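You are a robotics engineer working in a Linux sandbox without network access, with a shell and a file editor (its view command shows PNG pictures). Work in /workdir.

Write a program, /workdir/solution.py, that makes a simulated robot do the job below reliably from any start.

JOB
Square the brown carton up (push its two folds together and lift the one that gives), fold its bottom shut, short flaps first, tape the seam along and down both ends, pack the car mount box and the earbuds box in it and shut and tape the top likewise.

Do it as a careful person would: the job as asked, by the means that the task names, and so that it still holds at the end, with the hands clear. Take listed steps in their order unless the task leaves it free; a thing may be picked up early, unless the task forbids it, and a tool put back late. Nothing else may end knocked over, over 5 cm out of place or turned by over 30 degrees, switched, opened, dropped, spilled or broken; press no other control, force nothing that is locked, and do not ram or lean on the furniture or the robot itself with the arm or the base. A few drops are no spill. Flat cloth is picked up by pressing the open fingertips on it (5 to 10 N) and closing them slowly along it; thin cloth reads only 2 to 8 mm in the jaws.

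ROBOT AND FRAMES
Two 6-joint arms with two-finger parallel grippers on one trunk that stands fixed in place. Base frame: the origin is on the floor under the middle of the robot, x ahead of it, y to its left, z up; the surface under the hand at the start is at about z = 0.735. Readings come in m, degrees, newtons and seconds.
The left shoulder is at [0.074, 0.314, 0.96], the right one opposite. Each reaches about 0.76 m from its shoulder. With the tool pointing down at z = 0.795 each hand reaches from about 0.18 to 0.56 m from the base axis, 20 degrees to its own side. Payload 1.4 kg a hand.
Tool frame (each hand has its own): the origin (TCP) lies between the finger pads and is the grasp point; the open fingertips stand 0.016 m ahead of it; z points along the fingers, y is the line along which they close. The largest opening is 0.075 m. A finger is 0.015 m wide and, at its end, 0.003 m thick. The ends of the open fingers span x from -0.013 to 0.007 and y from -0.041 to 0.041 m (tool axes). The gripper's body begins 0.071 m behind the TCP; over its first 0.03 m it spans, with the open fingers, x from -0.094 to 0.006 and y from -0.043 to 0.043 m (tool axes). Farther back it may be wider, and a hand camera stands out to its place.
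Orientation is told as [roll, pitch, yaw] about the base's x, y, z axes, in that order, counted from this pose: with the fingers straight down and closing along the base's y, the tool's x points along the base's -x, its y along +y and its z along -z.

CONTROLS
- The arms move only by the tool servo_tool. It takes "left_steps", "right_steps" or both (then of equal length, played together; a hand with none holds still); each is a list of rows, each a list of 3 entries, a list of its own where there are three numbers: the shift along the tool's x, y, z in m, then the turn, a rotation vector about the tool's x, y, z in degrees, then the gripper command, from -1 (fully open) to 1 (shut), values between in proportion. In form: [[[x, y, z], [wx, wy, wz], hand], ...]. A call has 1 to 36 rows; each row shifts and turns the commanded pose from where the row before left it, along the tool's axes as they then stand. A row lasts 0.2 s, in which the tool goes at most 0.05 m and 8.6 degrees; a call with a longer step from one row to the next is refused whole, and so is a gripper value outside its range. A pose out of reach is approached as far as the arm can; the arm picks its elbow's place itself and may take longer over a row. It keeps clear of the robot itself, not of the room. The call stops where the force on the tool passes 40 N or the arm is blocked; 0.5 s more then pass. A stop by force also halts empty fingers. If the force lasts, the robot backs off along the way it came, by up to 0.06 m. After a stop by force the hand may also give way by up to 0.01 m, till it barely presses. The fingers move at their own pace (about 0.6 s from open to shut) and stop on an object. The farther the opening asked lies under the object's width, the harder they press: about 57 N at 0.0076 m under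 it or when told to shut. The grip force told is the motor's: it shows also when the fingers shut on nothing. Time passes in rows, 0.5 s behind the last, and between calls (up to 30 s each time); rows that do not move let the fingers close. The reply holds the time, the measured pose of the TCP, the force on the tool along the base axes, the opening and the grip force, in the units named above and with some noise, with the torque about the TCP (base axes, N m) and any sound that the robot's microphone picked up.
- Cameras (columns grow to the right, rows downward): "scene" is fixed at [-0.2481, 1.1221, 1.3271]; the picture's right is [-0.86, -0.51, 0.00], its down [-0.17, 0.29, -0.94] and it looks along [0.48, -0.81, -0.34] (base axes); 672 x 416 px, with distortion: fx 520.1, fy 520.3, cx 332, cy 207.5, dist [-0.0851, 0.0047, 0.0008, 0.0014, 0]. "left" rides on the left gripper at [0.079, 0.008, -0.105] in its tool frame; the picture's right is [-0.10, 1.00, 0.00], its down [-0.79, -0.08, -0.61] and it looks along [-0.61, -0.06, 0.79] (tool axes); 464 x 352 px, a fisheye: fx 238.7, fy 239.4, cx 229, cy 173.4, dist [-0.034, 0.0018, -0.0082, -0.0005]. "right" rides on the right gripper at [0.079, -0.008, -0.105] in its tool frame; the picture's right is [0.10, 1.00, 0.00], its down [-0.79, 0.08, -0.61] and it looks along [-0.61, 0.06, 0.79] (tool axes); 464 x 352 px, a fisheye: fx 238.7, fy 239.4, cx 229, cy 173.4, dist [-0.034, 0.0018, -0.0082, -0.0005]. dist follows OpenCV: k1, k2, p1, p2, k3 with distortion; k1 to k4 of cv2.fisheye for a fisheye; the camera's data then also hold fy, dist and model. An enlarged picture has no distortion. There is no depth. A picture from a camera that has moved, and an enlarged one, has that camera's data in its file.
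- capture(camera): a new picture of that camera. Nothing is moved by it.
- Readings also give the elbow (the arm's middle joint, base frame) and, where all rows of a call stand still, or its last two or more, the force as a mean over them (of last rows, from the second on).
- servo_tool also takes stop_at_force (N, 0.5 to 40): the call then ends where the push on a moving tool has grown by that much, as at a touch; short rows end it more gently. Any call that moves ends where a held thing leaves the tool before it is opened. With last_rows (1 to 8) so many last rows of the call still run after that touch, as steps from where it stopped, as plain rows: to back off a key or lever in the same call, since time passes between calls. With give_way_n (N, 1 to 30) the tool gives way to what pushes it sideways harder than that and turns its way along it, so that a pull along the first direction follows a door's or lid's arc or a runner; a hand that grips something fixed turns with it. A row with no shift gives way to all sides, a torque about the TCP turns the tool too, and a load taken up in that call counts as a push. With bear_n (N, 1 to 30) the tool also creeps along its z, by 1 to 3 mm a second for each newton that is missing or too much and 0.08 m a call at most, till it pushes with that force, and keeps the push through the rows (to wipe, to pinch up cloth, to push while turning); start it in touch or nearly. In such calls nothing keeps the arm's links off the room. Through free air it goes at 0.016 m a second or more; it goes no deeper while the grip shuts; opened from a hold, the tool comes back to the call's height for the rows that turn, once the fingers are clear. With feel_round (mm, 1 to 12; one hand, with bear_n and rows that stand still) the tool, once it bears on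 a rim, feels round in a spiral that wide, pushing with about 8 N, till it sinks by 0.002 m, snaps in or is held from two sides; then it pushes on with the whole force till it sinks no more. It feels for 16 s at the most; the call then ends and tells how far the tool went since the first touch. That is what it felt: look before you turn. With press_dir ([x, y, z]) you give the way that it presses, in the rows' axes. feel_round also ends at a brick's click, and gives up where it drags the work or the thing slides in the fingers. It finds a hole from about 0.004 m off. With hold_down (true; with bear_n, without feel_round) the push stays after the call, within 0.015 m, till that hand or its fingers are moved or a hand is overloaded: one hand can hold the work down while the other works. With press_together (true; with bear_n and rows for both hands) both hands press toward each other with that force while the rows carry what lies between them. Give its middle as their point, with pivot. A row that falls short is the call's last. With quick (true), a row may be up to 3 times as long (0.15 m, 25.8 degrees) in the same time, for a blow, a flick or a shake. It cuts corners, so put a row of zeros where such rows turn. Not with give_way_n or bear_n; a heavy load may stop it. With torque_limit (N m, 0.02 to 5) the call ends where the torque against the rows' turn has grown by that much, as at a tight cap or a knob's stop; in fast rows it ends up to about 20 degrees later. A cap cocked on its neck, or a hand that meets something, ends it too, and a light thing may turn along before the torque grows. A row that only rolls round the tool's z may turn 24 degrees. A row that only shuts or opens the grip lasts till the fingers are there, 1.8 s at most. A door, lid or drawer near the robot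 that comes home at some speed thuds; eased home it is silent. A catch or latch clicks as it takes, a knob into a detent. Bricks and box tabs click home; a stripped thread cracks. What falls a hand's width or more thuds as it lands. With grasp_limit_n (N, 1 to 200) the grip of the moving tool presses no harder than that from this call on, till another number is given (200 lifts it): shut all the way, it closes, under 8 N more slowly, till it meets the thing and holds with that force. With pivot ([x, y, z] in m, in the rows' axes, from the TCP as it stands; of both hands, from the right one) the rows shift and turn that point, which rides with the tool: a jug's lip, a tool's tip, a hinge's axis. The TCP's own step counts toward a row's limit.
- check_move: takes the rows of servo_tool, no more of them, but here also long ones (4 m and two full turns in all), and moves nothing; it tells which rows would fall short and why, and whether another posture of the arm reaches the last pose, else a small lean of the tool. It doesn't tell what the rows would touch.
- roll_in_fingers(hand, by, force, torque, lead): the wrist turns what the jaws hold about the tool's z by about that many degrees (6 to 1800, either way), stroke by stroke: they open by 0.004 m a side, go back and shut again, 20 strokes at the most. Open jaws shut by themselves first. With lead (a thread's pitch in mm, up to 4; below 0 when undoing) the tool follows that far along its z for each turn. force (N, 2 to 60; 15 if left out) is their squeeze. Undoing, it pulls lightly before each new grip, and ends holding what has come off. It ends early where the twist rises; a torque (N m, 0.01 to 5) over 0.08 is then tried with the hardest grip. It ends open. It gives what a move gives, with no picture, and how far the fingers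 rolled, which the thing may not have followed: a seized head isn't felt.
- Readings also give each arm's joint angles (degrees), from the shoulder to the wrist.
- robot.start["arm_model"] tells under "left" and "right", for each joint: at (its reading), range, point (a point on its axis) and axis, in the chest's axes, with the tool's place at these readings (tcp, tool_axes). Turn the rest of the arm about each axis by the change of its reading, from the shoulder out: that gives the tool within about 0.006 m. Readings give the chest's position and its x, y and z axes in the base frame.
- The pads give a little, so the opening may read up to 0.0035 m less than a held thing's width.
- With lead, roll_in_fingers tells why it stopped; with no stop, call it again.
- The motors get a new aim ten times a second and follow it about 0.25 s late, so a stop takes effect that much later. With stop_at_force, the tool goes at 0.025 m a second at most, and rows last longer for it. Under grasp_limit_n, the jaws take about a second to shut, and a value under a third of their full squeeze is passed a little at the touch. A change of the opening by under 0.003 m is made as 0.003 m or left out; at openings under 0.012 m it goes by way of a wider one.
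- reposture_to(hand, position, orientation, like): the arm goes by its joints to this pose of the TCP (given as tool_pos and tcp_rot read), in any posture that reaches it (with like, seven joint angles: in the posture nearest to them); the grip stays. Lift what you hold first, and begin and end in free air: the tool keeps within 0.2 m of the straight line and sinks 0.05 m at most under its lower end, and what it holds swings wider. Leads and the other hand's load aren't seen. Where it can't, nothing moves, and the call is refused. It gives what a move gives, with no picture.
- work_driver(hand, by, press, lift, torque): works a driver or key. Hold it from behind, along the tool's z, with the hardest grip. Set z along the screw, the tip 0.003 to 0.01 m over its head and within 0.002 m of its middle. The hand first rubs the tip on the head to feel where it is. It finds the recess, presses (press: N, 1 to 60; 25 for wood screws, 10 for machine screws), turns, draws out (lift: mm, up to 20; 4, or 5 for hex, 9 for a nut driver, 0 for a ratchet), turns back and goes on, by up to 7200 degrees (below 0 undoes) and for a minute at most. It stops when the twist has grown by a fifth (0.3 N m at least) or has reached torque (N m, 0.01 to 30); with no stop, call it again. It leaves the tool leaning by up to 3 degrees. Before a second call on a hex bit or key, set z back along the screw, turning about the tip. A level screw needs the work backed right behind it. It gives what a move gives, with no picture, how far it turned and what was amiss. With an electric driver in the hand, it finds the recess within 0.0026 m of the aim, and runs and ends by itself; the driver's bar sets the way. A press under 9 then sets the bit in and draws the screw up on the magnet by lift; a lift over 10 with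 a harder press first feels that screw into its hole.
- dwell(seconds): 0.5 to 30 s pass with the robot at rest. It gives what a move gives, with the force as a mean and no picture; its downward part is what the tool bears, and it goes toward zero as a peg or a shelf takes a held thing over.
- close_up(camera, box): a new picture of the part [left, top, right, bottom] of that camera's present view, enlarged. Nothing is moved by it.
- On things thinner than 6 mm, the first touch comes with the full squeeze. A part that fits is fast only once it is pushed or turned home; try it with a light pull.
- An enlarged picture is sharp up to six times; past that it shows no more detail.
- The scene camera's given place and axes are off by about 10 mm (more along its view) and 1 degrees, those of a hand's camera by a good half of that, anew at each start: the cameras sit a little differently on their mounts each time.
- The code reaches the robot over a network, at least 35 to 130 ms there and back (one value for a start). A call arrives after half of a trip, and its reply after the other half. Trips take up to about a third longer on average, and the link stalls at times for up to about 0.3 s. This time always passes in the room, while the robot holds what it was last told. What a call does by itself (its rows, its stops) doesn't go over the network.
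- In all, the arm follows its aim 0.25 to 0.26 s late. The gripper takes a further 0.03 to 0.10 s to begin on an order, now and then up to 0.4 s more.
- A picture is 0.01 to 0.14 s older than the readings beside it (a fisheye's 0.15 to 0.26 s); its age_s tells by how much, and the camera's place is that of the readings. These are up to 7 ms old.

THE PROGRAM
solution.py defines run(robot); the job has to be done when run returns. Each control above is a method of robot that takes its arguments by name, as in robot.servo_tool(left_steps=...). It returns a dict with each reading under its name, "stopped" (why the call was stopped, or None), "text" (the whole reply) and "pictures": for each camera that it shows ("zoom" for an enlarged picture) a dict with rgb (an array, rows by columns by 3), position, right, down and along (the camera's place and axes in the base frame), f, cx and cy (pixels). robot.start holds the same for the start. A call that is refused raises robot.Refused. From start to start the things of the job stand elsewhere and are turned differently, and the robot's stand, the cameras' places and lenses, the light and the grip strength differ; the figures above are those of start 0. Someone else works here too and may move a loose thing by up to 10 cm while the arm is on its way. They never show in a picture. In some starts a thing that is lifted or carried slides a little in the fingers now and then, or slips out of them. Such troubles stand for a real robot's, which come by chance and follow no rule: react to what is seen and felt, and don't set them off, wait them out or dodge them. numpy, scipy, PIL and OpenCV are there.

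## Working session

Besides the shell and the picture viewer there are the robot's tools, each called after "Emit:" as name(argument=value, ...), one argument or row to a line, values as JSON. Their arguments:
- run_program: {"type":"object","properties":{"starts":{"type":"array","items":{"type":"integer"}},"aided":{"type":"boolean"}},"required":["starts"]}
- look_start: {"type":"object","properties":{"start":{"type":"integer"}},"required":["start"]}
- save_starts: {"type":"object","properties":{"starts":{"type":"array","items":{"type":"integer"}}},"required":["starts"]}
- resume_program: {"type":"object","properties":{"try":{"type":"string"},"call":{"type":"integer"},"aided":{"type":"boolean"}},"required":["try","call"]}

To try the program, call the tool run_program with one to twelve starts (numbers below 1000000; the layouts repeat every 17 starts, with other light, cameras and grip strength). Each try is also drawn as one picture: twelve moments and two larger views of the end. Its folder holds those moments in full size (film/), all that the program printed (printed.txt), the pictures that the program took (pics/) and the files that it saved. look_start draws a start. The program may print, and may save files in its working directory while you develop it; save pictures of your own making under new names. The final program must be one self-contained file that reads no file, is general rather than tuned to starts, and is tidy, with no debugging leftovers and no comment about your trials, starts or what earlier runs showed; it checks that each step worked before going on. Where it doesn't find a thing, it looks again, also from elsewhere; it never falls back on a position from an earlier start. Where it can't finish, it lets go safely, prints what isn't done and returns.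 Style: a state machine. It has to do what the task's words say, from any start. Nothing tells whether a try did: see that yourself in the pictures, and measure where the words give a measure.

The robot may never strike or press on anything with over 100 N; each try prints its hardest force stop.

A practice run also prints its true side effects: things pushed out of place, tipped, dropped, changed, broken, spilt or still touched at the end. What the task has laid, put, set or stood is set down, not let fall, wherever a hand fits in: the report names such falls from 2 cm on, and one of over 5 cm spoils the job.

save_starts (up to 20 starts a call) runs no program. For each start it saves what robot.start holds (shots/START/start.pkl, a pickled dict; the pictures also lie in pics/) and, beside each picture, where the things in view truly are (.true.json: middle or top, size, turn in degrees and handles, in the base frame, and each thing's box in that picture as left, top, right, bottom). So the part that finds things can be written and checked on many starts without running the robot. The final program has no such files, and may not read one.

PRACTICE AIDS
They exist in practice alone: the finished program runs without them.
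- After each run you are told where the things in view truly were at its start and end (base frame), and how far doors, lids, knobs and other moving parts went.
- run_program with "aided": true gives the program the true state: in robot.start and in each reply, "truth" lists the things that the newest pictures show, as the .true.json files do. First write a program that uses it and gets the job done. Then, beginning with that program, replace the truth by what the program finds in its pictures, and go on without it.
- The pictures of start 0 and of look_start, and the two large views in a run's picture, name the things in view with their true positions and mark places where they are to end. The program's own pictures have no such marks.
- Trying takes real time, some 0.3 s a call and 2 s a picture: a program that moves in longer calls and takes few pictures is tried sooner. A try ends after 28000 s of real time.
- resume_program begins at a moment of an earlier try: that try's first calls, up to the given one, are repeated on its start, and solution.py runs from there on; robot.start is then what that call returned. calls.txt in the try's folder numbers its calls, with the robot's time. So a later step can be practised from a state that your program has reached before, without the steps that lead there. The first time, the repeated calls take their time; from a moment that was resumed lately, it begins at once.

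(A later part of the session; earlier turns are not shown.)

```bash
cd /workdir; sed -n 1,330p p/40_job.py
```

```text
# ---------------------------------------------------------------- the job

REST = (0, 5, 100, 70, 90, 0)
SURVEY = (((0, 5, 100, 70, 90, 0), (12, 15, 95, 39, 66, -70)),
          ((-15, -5, 141, 24, 53, -23), (37, -1, 106, 53, 109, 30)),
          ((2, 18, 93, 53, 44, -29), (7, -7, 141, 15, 52, -26)),
          ((14, 39, 50, 71, 45, 58), (-3, -7, 127, 62, 55, -91)),
          ((26, -5, 131, 22, 74, 22), (-10, 35, 89, 69, 49, 17)),
          ((35, -12, 123, 43, 61, -47), (0, 5, 100, 70, 90, 0)))
CAMERA = vec(.079, 0, -.105)
GUN = 'tape gun'
GUN_REST = vec(.39, -.44, 55)       # here the right hand can take the gun either way round
ROLLER, ROLLER_RADIUS = vec(.2235, -.034, 0), .012
# For packing: how far behind its middle a box is gripped, the hand's pitch, and the box's offset in the carton.
PACKING = {'car mount box': (.03, 6, -.008), 'earbuds box': (.02, 0, -.01)}

# The pose of a held thing's own axes in the tool's.
Held = namedtuple('Held', 'name at axes')


class Job:
    """The state machine. Each state does one step, checks it, and names the state to come."""

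    def __init__(self, robot):
        self.body = Body(robot)
        self.eyes = Eyes(self.body)
        self.left, self.right = self.arms = self.body.arms
        self.board = self.bench = self.carton = self.gun_home = None
        self.places = {}        # (x, y, yaw) of the boxes and the gun
        self.held = {arm: None for arm in self.arms}
        self.packed, self.ends_taped = [], 0

    # ------------------------------------------------------------ looking

    def viewpoint(self, arm, target, azimuth):
        """The pose with the camera on the target that looks most nearly this way and is easy to reach."""
        views = []
        for swing, steep, distance in itertools.product((0, 15, -15, -30), (48, 40, 56, 32), (.38, .33, .44)):
            way = heading(-arm.side * (azimuth + swing)) * cos(steep) - UP * sin(steep)
            views.append(Goal(target - way * distance, rpy(0, steep - 72, atan2(way[1], way[0])), OPEN, at=CAMERA))
            if arm.ease(views[-1]) > 8 and views[-1].p[1] * arm.side > .15:
                return views[-1]
        return arm.posture(REST, OPEN)

    def find_carton(self, *stances, arms=None):
        """Looks for the carton as it was last known, or as one of the stances given."""
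        stances, arms = stances or [self.carton], arms or self.arms
        target = stances[0].centre + UP * .02
        best = 0, None
        for azimuth in (60, 80, 40):
            self.body.fly({arm: self.viewpoint(arm, target, azimuth) for arm in arms})
            self.views = [self.eyes.take(arm) for arm in arms]
            best = max(best, self.match(stances), key=lambda found: found[0])
            if best[0] > .55:
                self.carton = best[1]
                return self.carton
        raise Trouble('the carton is not seen as it should stand')

    def match(self, stances):
        """The share of the edges shown for the stance that suits the last views best, and that stance."""
        found = []
        for stance in stances:
            x, quality = self.eyes.locate(self.views, lambda *x: Carton(*x, *stance[4:]).blocks(), stance[:4],
                                          [.01 if stance.shear < 5 else 8], (.12, .12, 40))
            found.append((quality, Carton(*x, *stance[4:])))
            if quality > .8:
                break
        return max(found, key=lambda match: match[0])

    def floor(self, points):
        """The height of the board or the table under each point; nan off the table."""
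        x, y, _ = ((np.atleast_2d(points) - vec(*self.board[:2], 0)) @ turn(UP * self.board[2])).T
        table = np.where((abs(x - .15) < .41) & (abs(y) < .58), BOARD_TOP - .006, np.nan)
        return np.where((abs(x) < .23) & (abs(y) < .49), BOARD_TOP, table)

    def origin(self, name, place):
        """The middle of a box's foot, or of the gun's handle."""
        floor = np.nan_to_num(self.floor(vec(*place[:2], 0))[0], nan=BOARD_TOP)
        return vec(*place[:2], BOARD_TOP + .029 if name == GUN else floor)

    def spot(self, name, views, guess, spans):
        """The place of a box or the gun in these views, or None."""
        height = self.origin(name, guess)[2]

        def build(x, y, yaw, z):
            return gun_blocks(vec(x, y, z), turn(UP * yaw)) if name == GUN else box_blocks(name, x, y, yaw, z)

        place, quality = self.eyes.locate(views, build, (*guess, height), [.008], spans)
        return vec(*place[:2], wrap(place[2])) if quality > .45 else None

    def search(self, arm, name):
        """Looks for a box or the gun all over this arm's side of the table."""
        views = []
        for q in (REST, (-35, 0, 110, 55, 90, 0), (35, 0, 110, 55, 90, 0), (0, -15, 130, 25, 90, 0)):
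            self.body.fly({arm: arm.posture(q, OPEN)})
            views.append(self.eyes.take(arm))
            place = self.spot(name, views, (.42, .3 * arm.side, 0), (.26, .4, 175))
            if place is not None:
                return place
        raise Trouble(f'the {name} is not found')

    # ------------------------------------------------------------ picking and placing

    def pick(self, arm, name, holds, width, force):
        """Takes a thing by the easiest of holds(place), looking at it again as the hand comes down."""
        heights = [.11, .055]
        for _ in range(8):
            if self.places.get(name) is None:
                self.places[name] = self.search(arm, name)
            place = self.places[name]
            hold = max(holds(place), key=lambda goal: arm.ease(goal, backed(goal, .11)))
            if not heights:
                break
            self.body.move({arm: backed(hold, heights[0])}, .25, by_joints=len(heights) > 1)
            seen = self.places[name] = self.spot(name, [self.eyes.take(arm)], place, (.12, .12, 40))
            if seen is not None and norm((seen - place)[:2]) < .018 and abs(wrap(seen[2] - place[2])) < 12:
                heights.pop(0)
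            elif len(heights) < 2:
                heights = [.11, .055]
                self.body.move({arm: backed(hold, .11)})
        else:
            raise Trouble(f'the {name} does not stay where it is seen')
        self.body.move({arm: backed(hold, .025)}, .1)
        self.body.settle(arm)
        self.body.move({arm: hold}, .06)
        self.body.grip(arm, SHUT, 6, grasp_limit_n=force)
        if abs(arm.opening - width) > .007:
            self.body.grip(arm, OPEN, grasp_limit_n=200)
            self.body.move({arm: backed(hold, .11)})
            raise Trouble(f'the {name} was missed')
        p, R = arm.pose(ZERO)
        way = heading(place[2])
        axes = frame(UP - R[:, 1] * R[2, 1], x=way - R[:, 1] * (R[:, 1] @ way))
        self.held[arm] = Held(name, R.T @ (self.origin(name, place) - p) * vec(1, 0, 1), R.T @ axes)
        self.weigh(arm)

    def weigh(self, arm):
        held = self.held[arm]
        weight, centre = {GUN: (4.1, vec(.12, .01, 0)), 'car mount box': (1.5, ZERO),
                          'earbuds box': (.6, ZERO)}[held.name] if held else (0, ZERO)
        arm.weight, arm.weight_at = weight, held.at + held.axes @ centre if held else ZERO

    def carried(self, arm, p, axes, push=ZERO, at=ZERO):
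        """The goal that brings the point `at` of the held thing to p, and its axes to `axes`."""
        held = self.held[arm]
        return Goal(p, axes @ held.axes.T, SHUT, push, held.at + held.axes @ at)

    def resting(self, arm, place):
        return self.carried(arm, self.origin(self.held[arm].name, place), turn(UP * place[2]))

    def let_go(self, arm, goal):
        """Lowers what is held the last bit, till it stands, and opens the hand."""
        self.body.move({arm: raised(goal, .02)}, .1)
        self.body.settle(arm)
        self.body.move({arm: goal}, .04)
        self.held[arm] = None
        self.weigh(arm)
        self.body.move({arm: goal._replace(push=-UP * 1.5)}, .04)
        self.body.grip(arm, OPEN, grasp_limit_n=200)

    def put(self, arm, place):
        name, goal = self.held[arm].name, self.resting(arm, place)
        self.body.move({arm: backed(goal, .07)}, .15)
        self.let_go(arm, goal)
        self.places[name] = np.array(place)
        self.body.move({arm: backed(goal, .11)._replace(grip=OPEN)})

    def shift(self, arm, place):
        """Moves what was just picked to another place on the table."""
        p, R = arm.pose()
        self.body.move({arm: [Goal(p + UP * .02, R), backed(Goal(p + UP * .02, R), .06)]})
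        self.put(arm, place)

    def box_holds(self, name, place, back, pitch):
        p = self.origin(name, place) + UP * (BOXES[name][1][2] - .016)
        return [Goal(p - heading(yaw) * back, rpy(0, pitch, yaw), OPEN) for yaw in (place[2], place[2] + 180)]

    def gun_holds(self, place, nose, leans):
        """Grips of the handle with the gun's nose toward the tool's x (1) or away from it (-1)."""
        axes = turn(UP * place[2])
        p = self.origin(GUN, place) + axes @ vec(.03, 0, 0)
        return [Goal(p, axes @ np.diag([nose, -nose, -1]) @ turn(Y * lean * nose), OPEN, at=ZERO) for lean in leans]

    def pick_gun(self, nose, leans):
        self.pick(self.right, GUN, lambda place: self.gun_holds(place, nose, leans), .023, 200)

    def rest(self, *arms):
        self.body.fly({arm: arm.posture(REST) for arm in arms})

    # ------------------------------------------------------------ states: making room

    def survey(self):
        views = []
        for pair in SURVEY:
            self.body.fly({arm: arm.posture(q, OPEN) for arm, q in zip(self.arms, pair)})
            views += [self.eyes.take(arm) for arm in self.arms]
        flat, self.board, quality = self.eyes.calibrate(views)
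        if quality < .5:
            raise Trouble('the flat carton and the board are not seen clearly')
        self.carton = Carton(*flat, 2.0, False, UNFOLDED, UNFOLDED)
        self.right.wall = self.board[1] - .6
        self.bench = vec(.435, np.clip(self.board[1], -.135, -.085) + .11, 0)
        for name in BOXES:
            self.places[name] = self.spot(name, views[0::2], (.42, .17, 0), (.25, .3, 175))
        self.places[GUN] = self.spot(GUN, views[1::2], (.38, -.56, 10), (.2, .27, 60))
        return 'make_room'

    def outline(self, name, place, margin):
        corners = grid(ZERO, np.r_[BOXES[name][1][:2] / 2 + margin, 0], np.r_[BOXES[name][1][:2] / 2 + margin, 1])
        return moved(corners, np.array([place]))[0]

    def in_the_way(self, name, place, margin=0):
        x, y, _ = (self.outline(name, place, margin) - self.bench).T
        return ((abs(x) < .16) & (y < .2)).any()

    def box_ease(self, name, place, back, pitch):
        return max(self.left.ease(hold, backed(hold, .11)) for hold in self.box_holds(name, place, back, pitch))

    def packable(self, name, place):
        return self.box_ease(name, place, *PACKING[name][:2])

    def parking_place(self, name):
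        """The nearest level, free place out of the way from which a box can be packed, and the hand's
        pitch for taking it there."""
        now = self.places[name]
        pitches = {pitch: self.box_ease(name, now, 0, pitch) for pitch in (15, 0, -12, -24, -36)}
        wanted = min(8, max(pitches.values()))
        for place in sorted(grid((.4, .27, 15), (.2, .21, 75), (.02, .01, 30)), key=lambda place: norm((place - now)[:2])):
            if (np.ptp(self.floor(self.outline(name, place, .008))) == 0 and not self.in_the_way(name, place, .01)
                    and all(norm((place - self.places[other])[:2]) > .125 for other in BOXES if other != name)
                    and self.packable(name, place) > 8):
                ease, pitch = max((min(ease, self.box_ease(name, place, 0, pitch)), pitch) for pitch, ease in pitches.items())
                if ease >= wanted:
                    return place, pitch
        raise Trouble(f'there is no room for the {name}')

    def make_room(self):
        """Moves the boxes aside where they would be hit, or could not be taken as packing needs."""
        arm = self.left
        for name in BOXES:
            if self.places[name] is None:
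                self.places[name] = self.search(arm, name)
        for name in BOXES:
            if self.in_the_way(name, self.places[name]) or self.packable(name, self.places[name]) < 4:
                place, pitch = self.parking_place(name)
                self.pick(arm, name, lambda place: self.box_holds(name, place, 0, pitch), .054, 30)
                self.shift(arm, max((place, place + (0, 0, 180)), key=lambda way: arm.ease(self.resting(arm, way))))
        return 'place_flat'

    def place_flat(self):
        """Two fingertips press on the flat carton and slide it to where both hands reach it well."""
        for _ in range(7):
            flat = self.find_carton()
            step = vec(self.bench[0], self.bench[1] - .11, -90) - flat[:3]
            if (abs(step) < (.018, .02, 7)).all():
                return 'square'
            if abs(step[2]) > 20:       # its corners swing wide, and must stay clear of what is behind the board
                step[0] = min(step[0], self.board[0] + .025 - flat.x)
            step *= min(1, 45 / (abs(step[2]) + 1), .15 / norm(step[:2]))
            way = heading(90 - step[2] / 2)
            radius = 1 / max(abs(way @ flat.left) / .165, abs(way @ flat.away) / .1, 1 / .145)

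            def spot(arm, share):
                return flat.centre + vec(*step[:2], 0) * share + turn(UP * step[2] * share) @ way * radius * arm.side

            def finger(arm, share, force=0, drag=0):
                ahead = unit(spot(arm, share + .01) - spot(arm, share))
                return arm.pointing(spot(arm, share) + UP * .006, push=ahead * drag - UP * force)

            self.body.fly({arm: raised(finger(arm, 0), .06) for arm in self.arms})
            self.body.move({arm: [finger(arm, 0), finger(arm, 0, 5)] for arm in self.arms}, .1)
            self.body.move({arm: [finger(arm, share, 5, 2) for share in (0, .25, .5, .75, 1)] for arm in self.arms}, .07)
            self.body.insist({arm: finger(arm, 1, 5, 2) for arm in self.arms}, .04)
            self.body.move({arm: [finger(arm, 1, force) for force in (5, 3.5, 2, 1, 0)] + [raised(finger(arm, 1), .06)]
                            for arm in self.arms})
            self.carton = Carton(*(step + flat[:3]), *flat[3:])
        raise Trouble('the flat carton does not slide into place')

    # ------------------------------------------------------------ states: squaring up

    def square(self):
        """Pushes the two folds together and lifts the right one, then pushes the right wall upright."""
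        flat, left, right = self.carton, self.left, self.right
        u, yaw = flat.left, flat.yaw + 90

        def finger(arm, p, push=ZERO, lean=28):
            return Goal(p, rpy(-lean * arm.side, 0, yaw), SHUT, push)

        beside = {arm: level(flat.centre + u * arm.side * .205) + UP * BOARD_TOP for arm in self.arms}
        self.body.fly({arm: finger(arm, p + UP * .08) for arm, p in beside.items()})
        self.body.move({arm: finger(arm, p + UP * .018) for arm, p in beside.items()})
        self.body.move({arm: finger(arm, p - UP * .002, -UP * 3) for arm, p in beside.items()}, .03)
        start = right.pose()[0] + UP * .003
        self.body.move({right: [finger(right, start), finger(right, start + u * .035, u * 2)]}, .04)
        stop = left.pose()[0]
        span = norm(stop - right.pose()[0])
        for force in np.arange(6, 33, 2.5):
            tilt = np.interp(force, (6, 11, 32), (3, 9, 14))
            way = u * cos(tilt) - UP * sin(tilt)
            self.body.move({left: finger(left, stop, -u * force * .8 - UP * 2),
                            right: finger(right, stop - way * span, way * force)}, .04)
            if norm(left.pose()[0] - right.pose()[0]) < span - .018:
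                break
        else:
            raise Trouble('the carton does not open')
        stop = left.pose()[0]
        hinge = level(stop - u * .227) + UP * (BOARD_TOP + .002)

        def wall(angle, force=0, off=.002):
            out = UP * -cos(angle) - u * sin(angle)
            return Goal(hinge + .13 * (UP * sin(angle) - u * cos(angle)) + out * off, rpy(30, -5, yaw), SHUT, -out * force)

        self.body.move({left: [finger(left, stop, -UP * 3 - u, lean) for lean in (35, 47, 58)],
                        right: [wall(angle, 2.5) for angle in (85, 102, 120)]}, .075)
        self.body.wait(10)
        self.body.move({right: [wall(100), wall(80, off=.03)]}, .1)
        self.body.move({left: Goal(stop + u * .08 + UP * .14, rpy(-40, -10, yaw)),
                        right: raised(wall(75, off=.03), .11)})
        x, y, _ = hinge + u * .112
        self.carton = flat._replace(x=x, y=y, shear=75)
        return 'ease_creases'

    def ease_creases(self):
        """Leans the walls far over for a while, so that they spring back to square."""
        carton = self.find_carton(*[self.carton._replace(shear=shear) for shear in (80, 65, 50)])
        u, arm = carton.left, self.right
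        floor = carton.centre - WIDTH / 2 * (UP * sin(carton.shear) - u * cos(carton.shear))
```

```bash
cd /workdir; sed -n 330,640p p/40_job.py
```

```text
        def finger(angle, force, lift=0):
            p = floor - u * (.03 + WIDTH * cos(angle)) + UP * (WIDTH * sin(angle) + CARD + lift)
            return Goal(p, rpy(15, -12, carton.yaw + 90), SHUT, -UP * force)

        self.body.fly({self.left: self.left.posture(REST), arm: finger(carton.shear, 0, .05)})
        self.body.move({arm: [finger(carton.shear, 0), finger(carton.shear, 4), finger(100, 4.5),
                              finger(117, 4.5), finger(137, 6)]}, .06)
        self.body.wait(15)
        self.body.move({arm: [finger(115, 1.5), finger(100, 0), finger(90, 0, .015)]}, .04)
        self.body.move({arm: finger(90, 0, .07)})
        x, y, _ = floor
        carton = self.find_carton(*[carton._replace(x=x, y=y, shear=shear) for shear in (90, 75, 55)])
        if carton.shear < 85:
            raise Trouble('the carton does not stay square')
        return 'tip_up'

    def tip_up(self):
        """Pinches the upper bottom flap and stands the carton on its top flaps."""
        carton, arm = self.carton, self.right
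        foot = self.bench[0] - .09

        def pinch(tilt, edge, bend, lift, grip, swing=40):
            """`edge` is where the far flaps' lower edge stands."""
            axes = turn(UP * (carton.yaw + 90) * (1 - tilt / 90)) @ turn(Y * tilt)
            y = carton.y if tilt < 46 else self.bench[1] - .035
            centre = vec(edge, y, BOARD_TOP + lift) + turn(Y * tilt) @ vec(-.127, 0, .078)
            way, normal = axes @ vec(-cos(bend), 0, -sin(bend)), axes @ vec(-sin(bend), 0, cos(bend))
            return Goal(centre + axes @ vec(-.051, 0, .0765) + way * .048,
                        frame(-way * cos(swing) + axes[:, 1] * sin(swing), y=-normal), grip, at=ZERO)

        edge = carton.x + .127
        hold = pinch(0, edge, -22, -.004, OPEN, 30)
        behind = hold._replace(p=hold.p - hold.R[:, 2] * .06)
        self.body.fly({self.left: self.left.posture(REST), arm: raised(behind, .05)})
        self.body.move({arm: raised(behind, -.02)})
        self.body.move({arm: [raised(hold, -.012), hold]}, .075)
        self.body.grip(arm, SHUT, 5)
        self.body.move({arm: [pinch(20, edge - .025, -18, -.005, SHUT), pinch(45, foot + .08, -15, .004, SHUT),
                              pinch(50, foot, -15, .006, SHUT), pinch(50, foot, -15, -.018, SHUT),
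                              pinch(72, foot, -5, -.016, SHUT)]}, .07)
        self.body.grip(arm, .45, 3)
        upright = pinch(92, foot, 12, -.005, .45)
        self.body.move({arm: [pinch(82, foot, 5, -.005, .45), upright]}, .05)
        self.body.move({arm: upright._replace(p=upright.p - upright.R[:, 2] * .08 + UP * .01)})
        standing = Carton(*self.bench[:2], -90, 98, True, UNFOLDED, UNFOLDED)
        if not self.find_carton(standing, carton).standing:
            raise Trouble('the carton did not come to stand')
        return 'fold_short_flaps'

    # ------------------------------------------------------------ states: shutting an opening

    def fold_short_flaps(self):
        """Presses them far down into the carton, so that they spring back to level."""
        carton = self.carton

        def hinge(arm):
            return carton.left * arm.side * .112 - UP * .004, carton.left * arm.side

        def finger(arm, fold, moment=0, off=.006):
            p, normal = carton.on_flap(*hinge(arm), fold, .055, off)
            inward = np.interp(fold, (0, 60, 110, 145), (35, 30, 20, 16))
            return Goal(p, carton.leaning(arm, inward, np.interp(fold, (0, 110), (15, 10))), SHUT, -normal * moment / .055)

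        def folds():
            return [carton.fold_at(*hinge(arm), arm.pose()[0]) for arm in self.arms]

        self.body.fly({arm: raised(finger(arm, 0, off=.035), .06) for arm in self.arms})
        self.body.move({arm: finger(arm, 0, off=.035) for arm in self.arms})
        self.body.move({arm: [finger(arm, 0)] + [finger(arm, fold, .35) for fold in (20, 45, 70, 90)]
                        for arm in self.arms}, .06)
        if min(folds()) > 60:
            self.body.move({arm: [finger(arm, fold, .35) for fold in (110, 128, 143)] for arm in self.arms}, .06)
            self.body.wait(10)
        deepest = min(folds())
        self.body.move({arm: [finger(arm, fold, off=off) for fold, off in ((135, .006), (110, .01), (85, .02), (60, .04))
                              if fold < deepest] + [raised(finger(arm, 0, off=.02), .06)] for arm in self.arms}, .12)
        if deepest < 135:
            self.find_carton(*[carton._replace(near=(0, fold, 0, fold)) for fold in (0, 30, 60)])
            raise Trouble('the short flaps do not go down')
        self.find_carton(carton._replace(near=SHORT_IN, shear=92))
        return 'fold_long_flaps'

    def fold_long_flaps(self):
        """The left hand takes the nearer flap and the right one the other, so that the pushes cancel."""
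        carton = self.carton

        def hinge(arm):
            return -carton.away * arm.side * .0765, -carton.away * arm.side

        def finger(arm, fold, press=0, off=.005):
            p, normal = carton.on_flap(*hinge(arm), fold, .06, off)
            forward = np.interp(fold, (0, 90), (22, 8) if arm is self.right else (2, 0))
            return Goal(p + carton.left * arm.side * .032, carton.leaning(arm, 45, forward), SHUT,
                        -normal * press * np.interp(fold, (0, 35, 90), (1.5, 5, 9.5)))

        self.body.fly({arm: raised(finger(arm, 0, off=.035), .04) for arm in self.arms})
        self.body.move({arm: finger(arm, 0, off=.025) for arm in self.arms})
        self.body.settle(*self.arms)
        self.body.move({arm: [finger(arm, 0)] + [finger(arm, fold, 1) for fold in range(0, 91, 15)]
                        for arm in self.arms}, .05)
        for press in (1.2, 1.4, None):
            folds = [carton.fold_at(*hinge(arm), arm.pose()[0]) + 5 for arm in self.arms]
            if min(folds) > 82 or not press:
                break
            self.body.move({arm: finger(arm, min(np.mean(folds) + 20, 90), press) for arm in self.arms}, .05)
        self.body.wait(8)
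        self.body.move({arm: [finger(arm, fold * .8, off=.01), raised(finger(arm, fold * .6, off=.04), .05)]
                        for arm, fold in zip(self.arms, folds)}, .1)
        folds = itertools.product((53, 15), (97,), (53, 15), (97,))
        if self.find_carton(*[carton._replace(near=near) for near in folds]).near != SPRUNG:
            raise Trouble('the long flaps do not go down')
        return 'tape' if self.gun_home is not None else 'turn_gun'

    def turn_gun(self):
        """The gun can only be taken the wrong way round where it lies, so it is first laid down turned."""
        self.rest(self.right)
        self.pick_gun(-1, (10, 20, 30, 40))
        self.gun_home = self.places[GUN]
        self.shift(self.right, GUN_REST)
        self.rest(self.right)
        return 'tape'

    def holding(self, lift, force, opening):
        """The left hand's open fingers on the two long flaps."""
        carton = self.carton
        return Goal(carton.top + carton.left * .05 + UP * (.004 + lift), carton.leaning(self.left, 38), gap(opening),
                    -UP * force)

    def tape(self):
        """Runs a strip up the right end and along the seam, while the left hand holds the flaps down."""
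        left, right = self.arms
        self.body.fly({left: backed(self.holding(.06, 0, .07), .04)})
        self.body.move({left: [self.holding(.05, 0, .07), self.holding(.03, 0, .07), self.holding(.015, 6, .06),
                               self.holding(0, 15, .045)]}, .07)
        self.find_carton(self.carton._replace(near=FOLDED), arms=[right])
        self.rest(right)
        self.pick_gun(1, [25])
        self.body.move({right: raised(self.resting(right, self.places[GUN]), .1)})
        self.run_strip()
        self.lay_gun_down()
        self.ends_taped += 1
        self.find_carton()
        if self.ends_taped % 2:
            return 'spin'
        return 'return_gun' if self.packed else 'turn_over'

    def gun_upright(self, p, lean, push=ZERO):
        """The goal with the roller at p; the lean is the handle's, toward the left."""
        u = self.carton.left
        return self.carried(self.right, p, frame(cross(UP, u), x=-UP * cos(lean) - u * sin(lean)), push, ROLLER)

    def gun_aloft(self):
        return self.gun_upright(vec(.44, -.27, .93), -45)

    def run_strip(self):
        left, right = self.arms
        carton = self.carton
        corner = carton.top + UP * CARD / 2 - carton.left * HALF_LENGTH
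        axes, fix = np.stack([carton.left, UP, carton.away], 1), np.zeros(3)

        def roll(along, up, lean, push=(0, 0), speed=.06):
            """One move of the roller, counted from the corner; what it is off by, where it does not
            press, is taken out in the next."""
            aim, free = vec(along, up, 0), vec(*push, 0) == 0
            goal = self.gun_upright(corner + axes @ (aim + fix * free), lean, axes @ (*push, 0))
            self.body.move({right: goal}, speed)
            miss = aim - (right.pose(goal.at)[0] - corner) @ axes
            fix[:] = np.clip(fix + .6 * miss * free, -.025, .025)

        r = ROLLER_RADIUS
        self.body.fly({right: self.gun_aloft()})
        roll(-.05, -.045, -42, speed=.15)
        roll(-.025, -.048, -42)
        self.body.sounds = ''
        roll(-r, -.048, -42, (4.5, 0))
        for up in (-.03, -.012, -.003):
            roll(-r, up, -42, (4.5, 0))
        roll(-r * .7, r * .7, -36, (1.2, -1.2))
        roll(.002, r, -28, (0, -2))
        for along, lean in ((.008, -20), (.035, -15), (.065, -15), (.095, -15)):
            roll(along, r, lean, (0, -5.5))
        self.body.move({left: [self.holding(0, 0, .045), self.holding(.06, 0, .045)]}, .1)
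        self.body.fly({left: left.posture((-20, 5, 100, 70, 90, 0))})
        for along in (.13, .17, .2, .222):
            roll(along, r, -15, (0, -5.5))
        if 'rip' not in self.body.sounds:
            print('No tape was heard to unroll.')
        for along, up, lean in ((.245, r, -25), (.285, .005, -47), (.31, -.015, -50)):
            if 'snap' not in self.body.sounds:
                roll(along, up, lean)
        self.body.move({right: [self.gun_upright(corner + axes @ (along, .07, 0), -35) for along in (.27, 0)]}, .2)
        self.body.move({right: self.gun_aloft()}, .2)

    def lay_gun_down(self):
        self.body.fly({self.right: raised(self.resting(self.right, GUN_REST), .1)})
        self.put(self.right, GUN_REST)
        self.rest(self.right)

    def spin(self):
        """Two fingertips at opposite corners turn the carton end for end."""
        for _ in range(5):
            carton = self.carton
            to_go = 90 - carton.yaw
            if abs(to_go) < 9:
                self.carton = carton._replace(yaw=carton.yaw - 180)
                return 'tape'
            angle, drift = np.clip(to_go, -100, 100), np.clip(level(self.bench - carton.centre), -.04, .04)
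            walls = [(heading(carton.yaw + 90 * k), *(HALF_LENGTH, HALF_WIDTH)[::1 - 2 * (k % 2)]) for k in range(4)]
            out, corner = max(((out, out * (depth + .013) + cross(UP, out) * np.sign(angle) * (span - .025))
                               for out, depth, span in walls),
                              key=lambda peg: unit(turn(UP * angle / 2) @ peg[1]) @ heading(95))

            def peg(arm, share, off=0):
                p = carton.top + drift * share + turn(UP * angle * share) @ (corner + out * off) * arm.side
                return arm.pointing(p, at=vec(-.012, 0, -.006))

            self.body.fly({arm: raised(peg(arm, 0, .02), .07) for arm in self.arms})
            self.body.move({arm: peg(arm, 0, .02) for arm in self.arms})
            self.body.move({arm: [peg(arm, share) for share in np.linspace(0, 1, 9)] for arm in self.arms}, .08)
            self.body.move({arm: [peg(arm, 1, .02), raised(peg(arm, 1, .02), .07)] for arm in self.arms})
            self.find_carton(Carton(*(vec(*drift[:2], angle) + carton[:3]), *carton[3:]))
        raise Trouble('the carton does not turn round')

    # ------------------------------------------------------------ states: turning over and packing

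    def turn_over(self):
        """Both hands clamp the end walls and tip the carton a quarter turn away from the robot."""
        carton = self.carton
        tipped = Carton(.415, .02, -90, 90, not carton.standing, *((FOLDED, UNFOLDED)[::1 if carton.standing else -1]))

        def hold(carton):
            """The middle of the clamp, a little toward the open flaps."""
            return carton.centre + (UP if carton.standing else carton.away) * (.02 if carton.near == UNFOLDED else -.02)

        def clamp(arm, share, height, force=9, off=.004):
            u = unit(carton.left + (tipped.left - carton.left) * share)
            inward, way = -u * arm.side, turn(u * (90 * share - 60)) @ -UP
            centre = level(hold(carton) + (hold(tipped) - hold(carton)) * share) + UP * height
            return Goal(centre - inward * (HALF_LENGTH + off), frame(inward * sin(51) + way * cos(51), x=-inward),
                        gap(.055), inward * force)

        start, end = hold(carton)[2], hold(tipped)[2]
        peak = BOARD_TOP + (.15 if carton.standing else .125)
        self.body.fly({arm: clamp(arm, 0, start + .12, 0, .05) for arm in self.arms})
        self.body.move({arm: clamp(arm, 0, start, 0, .03) for arm in self.arms})
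        self.body.settle(*self.arms)
        self.body.move({arm: [clamp(arm, 0, start, 0), clamp(arm, 0, start, 4), clamp(arm, 0, start)]
                        for arm in self.arms}, .04)
        path = (0, start + .02), (.25, peak), (.5, peak), (.75, (peak + end + .035) / 2), (1, end + .02)
        self.body.move({arm: [clamp(arm, *point) for point in path] for arm in self.arms}, .06)
        self.body.move({arm: [clamp(arm, 1, end - .003, force) for force in (9, 6, 3, 0)] for arm in self.arms}, .03)
        self.body.move({arm: [clamp(arm, 1, end + .005, 0, .025), raised(clamp(arm, .7, end, 0, .06), .14)]
                        for arm in self.arms})
        if self.find_carton(tipped, carton).standing == carton.standing:
            raise Trouble('the carton did not tip over')
        return 'pack' if self.carton.standing else 'turn_over'

    def pack(self):
        """Sets the next box down across the middle of the carton, clear of the short flaps' swing."""
        arm, name = self.left, list(BOXES)[len(self.packed)]
        back, pitch, offset = PACKING[name]
        carton = self.carton
        self.rest(*self.arms)
        self.pick(arm, name, lambda place: self.box_holds(name, place, back, pitch), .054, 30)
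        floor = BOARD_TOP + CARD + sum(BOXES[other][1][2] for other in self.packed)
        way = carton.away * -np.sign(self.held[arm].axes[0, 0])

        def inside(foot, tilt):
            return self.carried(arm, level(carton.centre + carton.away * offset) + UP * foot,
                                turn(-carton.left * tilt) @ frame(UP, x=way))

        p, R = arm.pose()
        self.body.move({arm: Goal(p + UP * .1, R)})
        over = inside(.955, 14 + pitch)
        self.body.fly({arm: over._replace(p=vec(.36, .25, .955))})
        self.body.move({arm: over})
        self.body.settle(arm)
        self.body.move({arm: [inside(.88, 6 + pitch), inside(floor + .05, 2)]}, .1)
        self.let_go(arm, inside(floor, 0))
        self.body.move({arm: [goal._replace(grip=gap(.07)) for goal in (
            Goal(*self.above(carton, .86, 0)), Goal(*self.above(carton, .96, 14)))]})
        self.packed.append(name)
        self.find_carton()
        return 'pack' if len(self.packed) < len(BOXES) else 'fold_short_flaps'

    @staticmethod
    def above(carton, height, tilt):
        return level(carton.centre - carton.away * .034) + UP * height, rpy(0, -tilt, carton.yaw + 90)

    def return_gun(self):
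        self.rest(*self.arms)
        self.pick_gun(-1, [max((10, 20, 30, 40), key=lambda lean: min(
            self.right.ease(*self.gun_holds(place, -1, [lean])) for place in (self.gun_home, self.places[GUN])))])
        self.shift(self.right, self.gun_home)
        self.rest(self.right)
        return None

    # ------------------------------------------------------------ the machine

    def run(self, state='survey'):
        while state:
            state = getattr(self, state)()


def run(robot):
    Job(robot).run()
```

```bash
cd /workdir; cat p/30_eyes.py p/35_carton.py p/dev.py src/r.py
```

```text
# ---------------------------------------------------------------- the hand cameras

FINGER = vec((-.008, 0, .016), (.006, 0, .016), (-.008, .003, .016), (.006, .003, .016), (-.014, 0, .011),
             (-.088, 0, -.057), (.006, 0, -.07), (.006, .031, -.058), (-.088, .029, -.057), (-.04, .017, -.012))
TIP_MARKS = vec((.0037, -.0398, .015), (.0037, .0398, .015))   # the open tips as the camera sees them
PALM = vec(*itertools.product((-.096, -.05, .008), (-.07, 0, .07), (-.058, -.1)))
BALL = vec(*(unit(v) for v in itertools.product((-1, 0, 1), repeat=3) if any(v)))


class Eyes:
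    """Takes pictures with the hand cameras and learns from them how the arms truly stand."""

    def __init__(self, body):
        self.body = body
        self.told, self.mount, self.grey = {}, {}, {}
        for arm in body.arms:
            view, (p, R) = View(body.robot.start['pictures'][arm.name]), arm.read_pose
            self.told[arm] = self.mount[arm] = R.T @ (view.eye - p), R.T @ view.axes, 1.0
            self.grey[arm] = np.ones(3)

    def take(self, arm):
        view = View(self.body.note(self.body.robot.capture(camera=arm.name))['pictures'][arm.name])
        place, axes, _ = self.told[arm]
        tool = view.axes @ axes.T
        view.arm, view.joints = arm, {other: other.read_joints for other in self.body.arms}
        view.joints[arm] = arm.told_joints(view.eye - tool @ place, tool)
        view.openings = {other: other.opening for other in self.body.arms}
        return self.place(view)

    def place(self, view):
        """Gives a view the camera's true pose and colours, and hides the robot in it."""
        view.eye, view.axes, view.zoom = self.camera(
            view, view.arm.offset, view.arm.shift, self.mount[view.arm])
        view.balance(self.grey[view.arm])
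        view.uncover()
        view.hidden[262:] = 1
        for arm, q in view.joints.items():
            p, R, joints, _ = arm.chain(q + arm.offset)
            for side in (-1, 1):
                view.hide(p + ((FINGER + Y * view.openings[arm] / 2) * vec(1, side, 1)) @ R.T)
            view.hide(p + PALM @ R.T)
            if arm is not view.arm:
                view.hide(p + np.r_[BALL * .03 + vec(.087, 0, -.116), BALL * .04 + vec(-.044, 0, -.12)] @ R.T)
                for a, b in zip(joints, [*joints[1:], p + R @ vec(-.044, 0, -.1)]):
                    view.hide(np.r_[a + BALL * .055, b + BALL * .055])
        return view

    @staticmethod
    def camera(view, offset, shift, mount):
        p, R = view.arm.fk(view.joints[view.arm] + offset)
        return p - view.arm.shift + shift + R @ mount[0], R @ mount[1], mount[2]

    def learn_grey(self, views):
        """The colour that the board has in each camera."""
        points = grid((.45, -.2, BOARD_TOP), (.13, .36, 0), (.02, .02, 1))[None]
        for arm in self.body.arms:
            self.grey[arm] = np.ones(3)
            seen = [self.place(view).look_at(points) for view in views if view.arm is arm]
            red, blue = np.concatenate([features[trusted][:, :2] for features, trusted in seen]).T
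            plain = red - blue < np.percentile(red - blue, 20) + .04
            red, blue = np.median(red[plain]), np.median(blue[plain])
            self.grey[arm] = vec(red, 1 - red - blue, blue)

    def find_tips(self, views):
        """The pixels of the two open fingertips, which stay dark while the rest changes."""
        light, tips = np.median([view.rgb.sum(2) for view in views], 0), []
        for x, y in views[0].project(TIP_MARKS, self.told[views[0].arm]).round().astype(int):
            patch = cv2.resize(light[y - 32:y + 32, x - 32:x + 32], None, fx=4, fy=4)
            parts = ndimage.label(patch < (np.percentile(patch, 3) + np.median(patch)) / 2)[0]
            rows, columns = np.nonzero(parts == np.bincount(parts[-1], parts[-1] > 0).argmax())
            top = rows < rows.min() + 24
            tips.append(vec(columns[top].mean(), rows[top].mean()) / 4 - .375 + (x - 32, y - 32))
        return np.array(tips)

    def calibrate(self, views):
        """Fits the arms' errors and the places of carton and board to views of those two.
        Gives the two places and the share of their edges that the poorest views show."""
        own = {arm: [view for view in views if view.arm is arm] for arm in self.body.arms}
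        tips = {arm: self.find_tips(own[arm]) for arm in own}
        self.learn_grey(views)
        views = [self.place(view) for view in views]
        places = grid((.44, -.15, -50), (.2, .26, 85), (.02, .02, 10))
        flat = places[coloured(views, flat_blocks(0, 0, 0), places).argmax()]

        def errors(x):
            return {arm: (e[:6], e[6:9], (eye + axes @ e[9:12], axes @ turn(e[12:15]), .992 + e[15]))
                    for (arm, (eye, axes, _)), e in zip(self.told.items(), x[:32].reshape(2, 16))}

        def tip_misses(x):
            return np.ravel([own[arm][0].project(TIP_MARKS, mount) - tips[arm]
                             for arm, (_, _, mount) in errors(x).items()]) / .6

        def poses(x):
            known = errors(x)
            return [self.camera(view, *known[view.arm]) for view in views]

        def build(x):
            return flat_blocks(*x[32:35]) + (board_blocks(*x[35:]) if len(x) > 35 else [])

        def adopt(x):
            for arm, (offset, shift, mount) in errors(x).items():
                arm.calibrate(offset, shift)
                self.mount[arm] = mount
            for view in views:
                self.place(view)

        spread = np.r_[[.5, .5, .5, 3, 3, 3, .012, .012, .012, .004, .004, .008, .6, .6, .6, .007] * 2,
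                       .1, .1, 20]
        guess = np.r_[np.zeros(32), flat]
        x = fit(views, build, poses, guess, spread, (34, 26, 20, 14, 10, 6, 4),
                extra=tip_misses, inner=False)[0]
        adopt(x)
        board = self.find_board(views)
        x, found = fit(views, build, poses, np.r_[guess, board], np.r_[spread, .1, .1, 20], (10, 7, 5, 3, 3),
                       start=np.r_[x, board], extra=tip_misses, inner=False)
        adopt(x)
        quality = np.percentile([support([e])[0] for e in found], 20)
        return self.oriented(views, x[32:35]), x[35:], quality

    @staticmethod
    def find_board(views):
        """The board is darker than the table all round its rim."""
        along = np.linspace(-.9, .9, 12)
        rim = np.concatenate([np.roll(np.c_[along, 0 * along + side], k, 1) for side in (-1, 1) for k in (0, 1)])
        places, score = grid((.46, -.2, 0), (.15, .22, 2), (.008, .008, 2)), 0
        for view in views:
            (inner, seen), (outer, seen_too) = (
                view.look_at(moved(np.c_[rim * (vec(.23, .49) + out), 0 * rim[:, 0] + BOARD_TOP], places))
                for out in (-.009, .009))
            plain = likeness(inner, COLOURS['board']) * likeness(outer, COLOURS['table']) * seen * seen_too
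            score += (np.clip(outer[..., 2] - inner[..., 2], -.1, .25) * plain).sum(1)
        return places[score.argmax()]

    @staticmethod
    def oriented(views, flat):
        """The flat carton's place with the yaw that puts its short upper wall where the slots say."""
        lines = grid((-.035, 0, BOARD_TOP + .011), (.012, .115, 0), (.002, .01, 1))
        lines = lines[abs(lines[:, 1]) > .06]
        places, dark = np.array([flat, flat + vec(0, 0, 180)]), 0
        for view in views:
            features, trusted = view.look_at(moved(lines, places))
            light, seen = features[..., 2].reshape(2, -1, 13), trusted.reshape(2, -1, 13).all(2)
            dark += ((np.median(light, 2) - light.min(2)) * seen).sum(1)
        x, y, yaw = places[dark.argmax()]
        return vec(x, y, wrap(yaw + 90) - 90)

    @staticmethod
    def locate(views, build, guess, spread, spans):
        """Finds the thing build(x, y, yaw, ...) up to `spans` from the guess.
        Gives its numbers and the share of its edges that the views show."""
        guess, poses = np.array(guess, float), [(view.eye, view.axes, view.zoom) for view in views]
        places = grid(guess[:3], spans, (.01, .01, 10))
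        score = coloured(views, build(0, 0, 0, *guess[3:]), places)
        results = [(0, 0, guess)]
        for _ in range(12):
            best = places[score.argmax()]
            near = max(1, .3 / min(norm(view.eye - vec(*best[:2], BOARD_TOP + .04)) for view in views))
            x, found = fit(views, lambda x: build(*x), lambda x: poses, np.r_[best, guess[3:]],
                           [.02, .02, 12, *spread], np.int32(vec(13, 9, 6, 4, 4) * near))
            if coloured(views, build(0, 0, 0, *x[3:]), x[None, :3])[0] > 0:
                results.append((*support(found, 2.5 * near), x))
                if results[-1][0] > .88:
                    break
            score[(abs(places - best) < (.025, .025, 25)).all(1)] = -9
        quality, _, x = max(results, key=lambda result: result[1])
        return x, quality


# ---------------------------------------------------------------- what is known of the carton

UNFOLDED, SHORT_IN, SPRUNG, FOLDED = (0, 0, 0, 0), (0, 97, 0, 97), (53, 97, 53, 97), (90, 97, 90, 97)
HALF_LENGTH, HALF_WIDTH = LENGTH / 2 + CARD, WIDTH / 2 + CARD


class Carton(namedtuple('Carton', 'x y yaw shear standing near far')):
    """Its yaw is that of the long walls, toward the right. The near opening faces up when the
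    carton stands, and away from the robot when it lies; near and far hold their flaps' folds."""

    @property
    def centre(self):
        if self.standing:
            return vec(self.x, self.y, BOARD_TOP + HEIGHT / 2 + (FLAP if self.far == UNFOLDED else CARD))
        return vec(self.x, self.y, BOARD_TOP + CARD + WIDTH / 2 * sin(self.shear))

    @property
    def top(self):
        """The middle of the standing carton's upper opening."""
        return self.centre + UP * HEIGHT / 2

    @property
    def left(self):
        return -heading(self.yaw)

    @property
    def away(self):
        return cross(self.left, UP)

    def blocks(self):
        axes = turn(UP * self.yaw) @ turn(X * 90 * self.standing)
        return carton_blocks(self.centre, axes, self.shear, self.near, self.far)

    def leaning(self, arm, inward, forward=0):
        """Axes for a hand that leans in over its end of the carton, its camera outside."""
        out = self.left * arm.side
        return turn(-self.left * forward) @ frame(-out * sin(inward) - UP * cos(inward), x=out)

    def on_flap(self, hinge, out, fold, radius, off):
        """A point `off` outside a flap at the upper opening, and the flap's outward normal."""
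        normal = out * cos(fold) + UP * sin(fold)
        return self.top + hinge + radius * (UP * cos(fold) - out * sin(fold)) + off * normal, normal

    def fold_at(self, hinge, out, point):
        """The fold of a flap that passes through this point."""
        way = point - self.top - hinge
        return wrap(atan2(-way @ out, way[2]) - 60) + 60


# ---------------------------------------------------------------- DEV ONLY
import pickle, base64, time as _time
np.set_printoptions(precision=3, suppress=True, linewidth=220)
TRUTH = {}
def to_rpy(R): return Rotation.from_matrix(R @ TOOL_DOWN).as_euler('xyz', degrees=True)
_note = Body.note
def _dev_note(self, reply):
    _note(self, reply); self.last = reply
    if 'truth' in reply:
        self.fresh = {t['name'].replace('brown carton ', ''): t for t in reply['truth'] or []}; TRUTH.update(self.fresh)
    if reply.get('heard'): print('HEARD', self.time, reply['heard'])
    if reply.get('stopped'): print('STOPPED', self.time, reply['stopped'])
    odd = [l for l in reply['text'].split('\n') if l and not l.startswith(('left_', 'right_', 'time_s', 'chest', 'heard', 'left joints allow', 'right joints allow', 'truth', 'stops so far', 'stopped'))]
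    if odd and 'pictures' not in reply or odd and not reply['pictures']: print('TEXT', self.time, odd)
    return reply
Body.note = _dev_note
_joints = Arm.joints
_warned = set()
def _dev_joints(self, goal):
    q, m = self.ik(goal.p - goal.R @ goal.at, goal.R)
    key = (self.name, *np.round(goal.p / .04))
    if m < 2 and key not in _warned: _warned.add(key); print('!! reach', self.name, goal.p, to_rpy(goal.R).round(), q.round(), round(m, 1))
    return q
Arm.joints = _dev_joints
def _plain(v):
    if isinstance(v, Arm): return ('@arm', v.name)
    if isinstance(v, (Carton, Held)): return ('@' + type(v).__name__, [_plain(x) for x in v])
    if isinstance(v, dict): return ('@dict', [(_plain(k), _plain(x)) for k, x in v.items()])
    if type(v) in (list, tuple): return type(v)(_plain(x) for x in v)
    return v
def _rich(v, job):
    if type(v) is tuple and len(v) == 2 and isinstance(v[0], str) and v[0][:1] == '@':
        if v[0] == '@arm': return getattr(job, v[1])
        if v[0] == '@dict': return {_rich(k, job): _rich(x, job) for k, x in v[1]}
        return globals()[v[0][1:]](*[_rich(x, job) for x in v[1]])
    if type(v) in (list, tuple): return type(v)(_rich(x, job) for x in v)
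    return v
def _parts(job): return dict(job=job, eyes=job.eyes, left=job.left, right=job.right)
def dump_job(job):
    skip = ('body', 'eyes', 'left', 'right', 'arms', 'views')
    return {n: _plain({k: v for k, v in o.__dict__.items() if k not in skip and not callable(v)}) for n, o in _parts(job).items()}
def load_job(job, D):
    for n, o in _parts(job).items(): o.__dict__.update(_rich(D[n], job))
def cap(b, c='scene'): return b.note(b.robot.capture(camera=c))['pictures'][c]
def pin_project(cam, P):
    P = np.atleast_2d(P) - cam['position']
    x, y, z = P @ cam['right'], P @ cam['down'], P @ cam['along']
    d = cam.get('dist'); fy = cam.get('fy', cam['f'])
    if d is None: a, b = x/z, y/z
    elif cam['model'] == 'fisheye':
        r = np.hypot(x, y) + 1e-12; t = np.arctan2(r, z); t2 = t*t
        k = t*(1+t2*(d[0]+t2*(d[1]+t2*(d[2]+t2*d[3]))))/r; a, b = x*k, y*k
    else:
        x, y = x/z, y/z; r2 = x*x+y*y; k = 1+r2*(d[0]+r2*(d[1]+r2*d[4]))
        a = x*k+2*d[2]*x*y+d[3]*(r2+2*x*x); b = y*k+d[2]*(r2+2*y*y)+2*d[3]*x*y
    return np.stack([cam['cx']+cam['f']*a, cam['cy']+fy*b], -1)
def zoom_at(b, cam, P, half=60):
    c = cap(b, cam); u, v = pin_project(c, P)[0]; H, W = c['rgb'].shape[:2]
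    u = np.clip(u, half, W-half); v = np.clip(v, half, H-half)
    return b.note(b.robot.close_up(camera=cam, box=[int(x) for x in (u-half, v-half, u+half, v+half)]))
def true_carton(b):
    """centre, axes (x left->right, y toward top, z front->back), wall angle, flaps"""
    if type(b.robot).__name__ == 'Mock':
        p, R = b.robot.body('carton'); a = b.robot.d.joint('right wall').qpos[0]
        return p + R @ vec(0.075*np.cos(a), 0, 0.075*np.sin(a)), R, np.degrees(a), {}
    if 'brown carton' not in b.fresh or sum('wall' in k or 'flap' in k for k in b.fresh) < 3: cap(b)
    T = b.fresh
    if 'brown carton' not in T: return None
    a = next((T[k]['now'] if k != 'back wall' else 180-T[k]['now'] for k in ('right wall','left wall','back wall') if k in T), 90)
    d = 0.0765*vec(cos(a), 0, sin(a))
    mid = {'front': -d, 'back': d, 'left': vec(-.112,0,0), 'right': vec(.112,0,0)}
    M, P = [mid['front']], [T['brown carton']['centre']]
    for w, c in mid.items():
        if w+' wall' in T: M.append(c); P.append(T[w+' wall']['centre'])
        for e, sg in (('top', 1), ('bottom', -1)):
            if f'{w} {e} flap' in T: M.append(c + vec(0, sg*(.051 if w in ('front','back') else .047), 0)); P.append(T[f'{w} {e} flap']['pivot'])
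    M, P = np.array(M), np.array(P)
    R = Rotation.align_vectors(P-P.mean(0), M-M.mean(0))[0].as_matrix()
    ab = lambda n: ''.join(w[0] for w in n.split()[:2]) if not n.startswith('back') else 'k'+n.split()[1][0]
    return P.mean(0) - R @ M.mean(0), R, a, {ab(n): round(t['now']) for n, t in sorted(T.items()) if 'flap' in n and abs(t['now']) > .9}
def st(b, tag=''):
    c, R, a, f = true_carton(b)
    print(tag, 't=%.0f' % b.time, 'c', c, 'x', R[:,0].round(2), 'top', R[:,1].round(2), 'wall %.0f' % a, f)
    return c, R, a
def show(b, tag, *arms):
    for a in arms or b.arms:
        p, R = a.pose(); p1, R1 = a.fk(a.q)
        print(tag, 't=%.1f' % b.time, a.name[0], 'tip', p, 'rpy', to_rpy(R).round(), 'err', ((p - p1 - R1 @ TIP)*1000).round(), 'F', a.force, 'o', a.opening, 'q', a.read_joints.round())


# ---- dev runner
import builtins as _b
def print(*a, **k):
    with open('log.txt', 'a') as f: _b.print(*a, **k, file=f)
CALLS = [0]
_note2 = Body.note
def _count(self, reply):
    CALLS[0] += 1
    return _note2(self, reply)
Body.note = _count
AIDED = [False]
SHOTS = []
_take = Eyes.take
def _dev_take(self, arm):
    v = _take(self, arm)
    SHOTS.append(dict(call=CALLS[0], lens={k: x for k, x in v.lens.items() if k != 'rgb'}, png=cv2.imencode('.png', v.lens['rgb'])[1], arm=arm.name,
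                      joints={a.name: q for a, q in v.joints.items()}, openings={a.name: o for a, o in v.openings.items()}, truth=self.body.last.get('truth')))
    v.call = CALLS[0]
    return v
Eyes.take = _dev_take
def fmt(c): return '(%.3f %.3f yaw %.0f sh %.0f %s %s)' % (*c[:4], 'UP' if c.standing else 'ly', c.near)
def truth_line(b):
    if not AIDED[0]: return ''
    try: c, R, a, f = true_carton(b)
    except Exception: return 'no truth'
    return 'TRUE %s yaw %.0f top %s wall %.0f %s' % (c, atan2(R[1, 0], R[0, 0]), R[:, 1].round(2), a, f)
_match = Job.match
def _dev_match(self, stances):
    t = _time.process_time(); q, c = _match(self, stances)
    print('  see #%d q=%.2f' % (self.views[-1].call, q), fmt(c), '%.1fs' % (_time.process_time() - t), truth_line(self.body))
    return q, c
Job.match = _dev_match
_spot = Job.spot
def _dev_spot(self, name, views, guess, spans):
    p = _spot(self, name, views, guess, spans); T = TRUTH.get(name) or next((t for k, t in TRUTH.items() if 'gun' in k and name == GUN), None)
    print('  spot #%d' % views[-1].call, name, p, T and (T.get('handles') and T['handles'][0] or T['centre'], T.get('yaw')))
    return p
Job.spot = _dev_spot
def run(robot):
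    s0 = robot.start; AIDED[0] = 'truth' in s0
    found = [s for s in STATES if abs(s['time'] - s0['time_s']) < 1.5 and np.allclose(s['left'], s0['left_tool_pos'], atol=.004)] if s0['time_s'] > 0 else []
    if found:
        S = found[-1]; job = Job.__new__(Job); job.body = Body(robot); job.eyes = Eyes.__new__(Eyes); job.eyes.body = job.body
        job.left, job.right = job.arms = job.body.arms; load_job(job, S['job']); job.body.note(s0); state = S['state']; CALLS[0] = S['call']; TRUTH.update(S.get('truth', {}))
        for k, v in globals().get('DEFAULTS', {}).items(): job.__dict__.setdefault(k, v)
    else:
        assert s0['time_s'] == 0
        job, state = Job(robot), 'survey'; job.body.note(s0); CALLS[0] = 0
    b, saved, counts = job.body, [], {}
    def entered(name):
        saved.append(dict(time=b.time, left=b.last['left_tool_pos'] if 'left_tool_pos' in b.last else b.left.read_pose[0], call=CALLS[0], state=name, job=dump_job(job), truth=dict(TRUTH)))
        pickle.dump(saved, open('states.pkl', 'wb')); pickle.dump(SHOTS, open('shots.pkl', 'wb'))
        print('== %s t=%.0f call %d' % (name, b.time, CALLS[0]))
    class Enough(BaseException): pass
    def wrapped(name):
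        f = getattr(job, name)
        def g():
            entered(name); counts[name] = counts.get(name, 0) + 1
            if (name, counts[name]) == STOP or name == STOP: raise Enough
            try: return f()
            except Trouble as t:
                print('TROUBLE t=%.0f call %d' % (b.time, CALLS[0]), t)
                if HALT: raise Enough
                raise
        return g
    if 'experiment' in globals(): 
        try: experiment(job)
        finally: entered(state)
        return
    for name in STATE_NAMES: setattr(job, name, wrapped(name))
    try: job.run(state); entered('end')
    except Enough: pass
    finally: pickle.dump(SHOTS, open('shots.pkl', 'wb'))
STATE_NAMES = [n for n in 'survey make_room place_flat square ease_creases tip_up fold_short_flaps fold_long_flaps turn_gun tape spin turn_over pack return_gun'.split() + globals().get('MORE_STATES', []) if hasattr(Job, n)]
import sys as _sys
_play = Body.play
def _dev_play(self, plans, **o):
    f = _sys._getframe(1)
    while f.f_code.co_name in ('move', 'fly', 'grip', 'settle', 'insist', 'play', '_dev_move'): f = f.f_back
    try: return _play(self, plans, **o)
    finally:
        with open('trace.txt', 'a') as out:
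            for a, plan in plans.items():
                at = getattr(a, 'dev_at', TIP); p, R = a.pose(at); p1, R1 = a.fk(plan[-1][0])
                _b.print('#%d t=%.0f %s:%d %s n=%d' % (CALLS[0], self.time, f.f_code.co_name, f.f_lineno, a.name[0], len(plan)), 'p', p, 'rpy', to_rpy(R).round(), 'err', ((p - p1 - R1 @ at) * 1000).round(),
                         'rot', rotvec(R @ R1.T).round(), 'F', a.force.round(), 'o %.3f' % a.opening, file=out)
Body.play = _dev_play
_move = Body.move
def _dev_move(self, routes, *a, **k):
    for arm, r in routes.items(): arm.dev_at = (r if isinstance(r, Goal) else r[-1]).at
    return _move(self, routes, *a, **k)
Body.move = _dev_move
_load_job = load_job
def load_job(job, D):
    _load_job(job, D)
    if job.board is not None: job.right.wall = job.board[1] - .6
```

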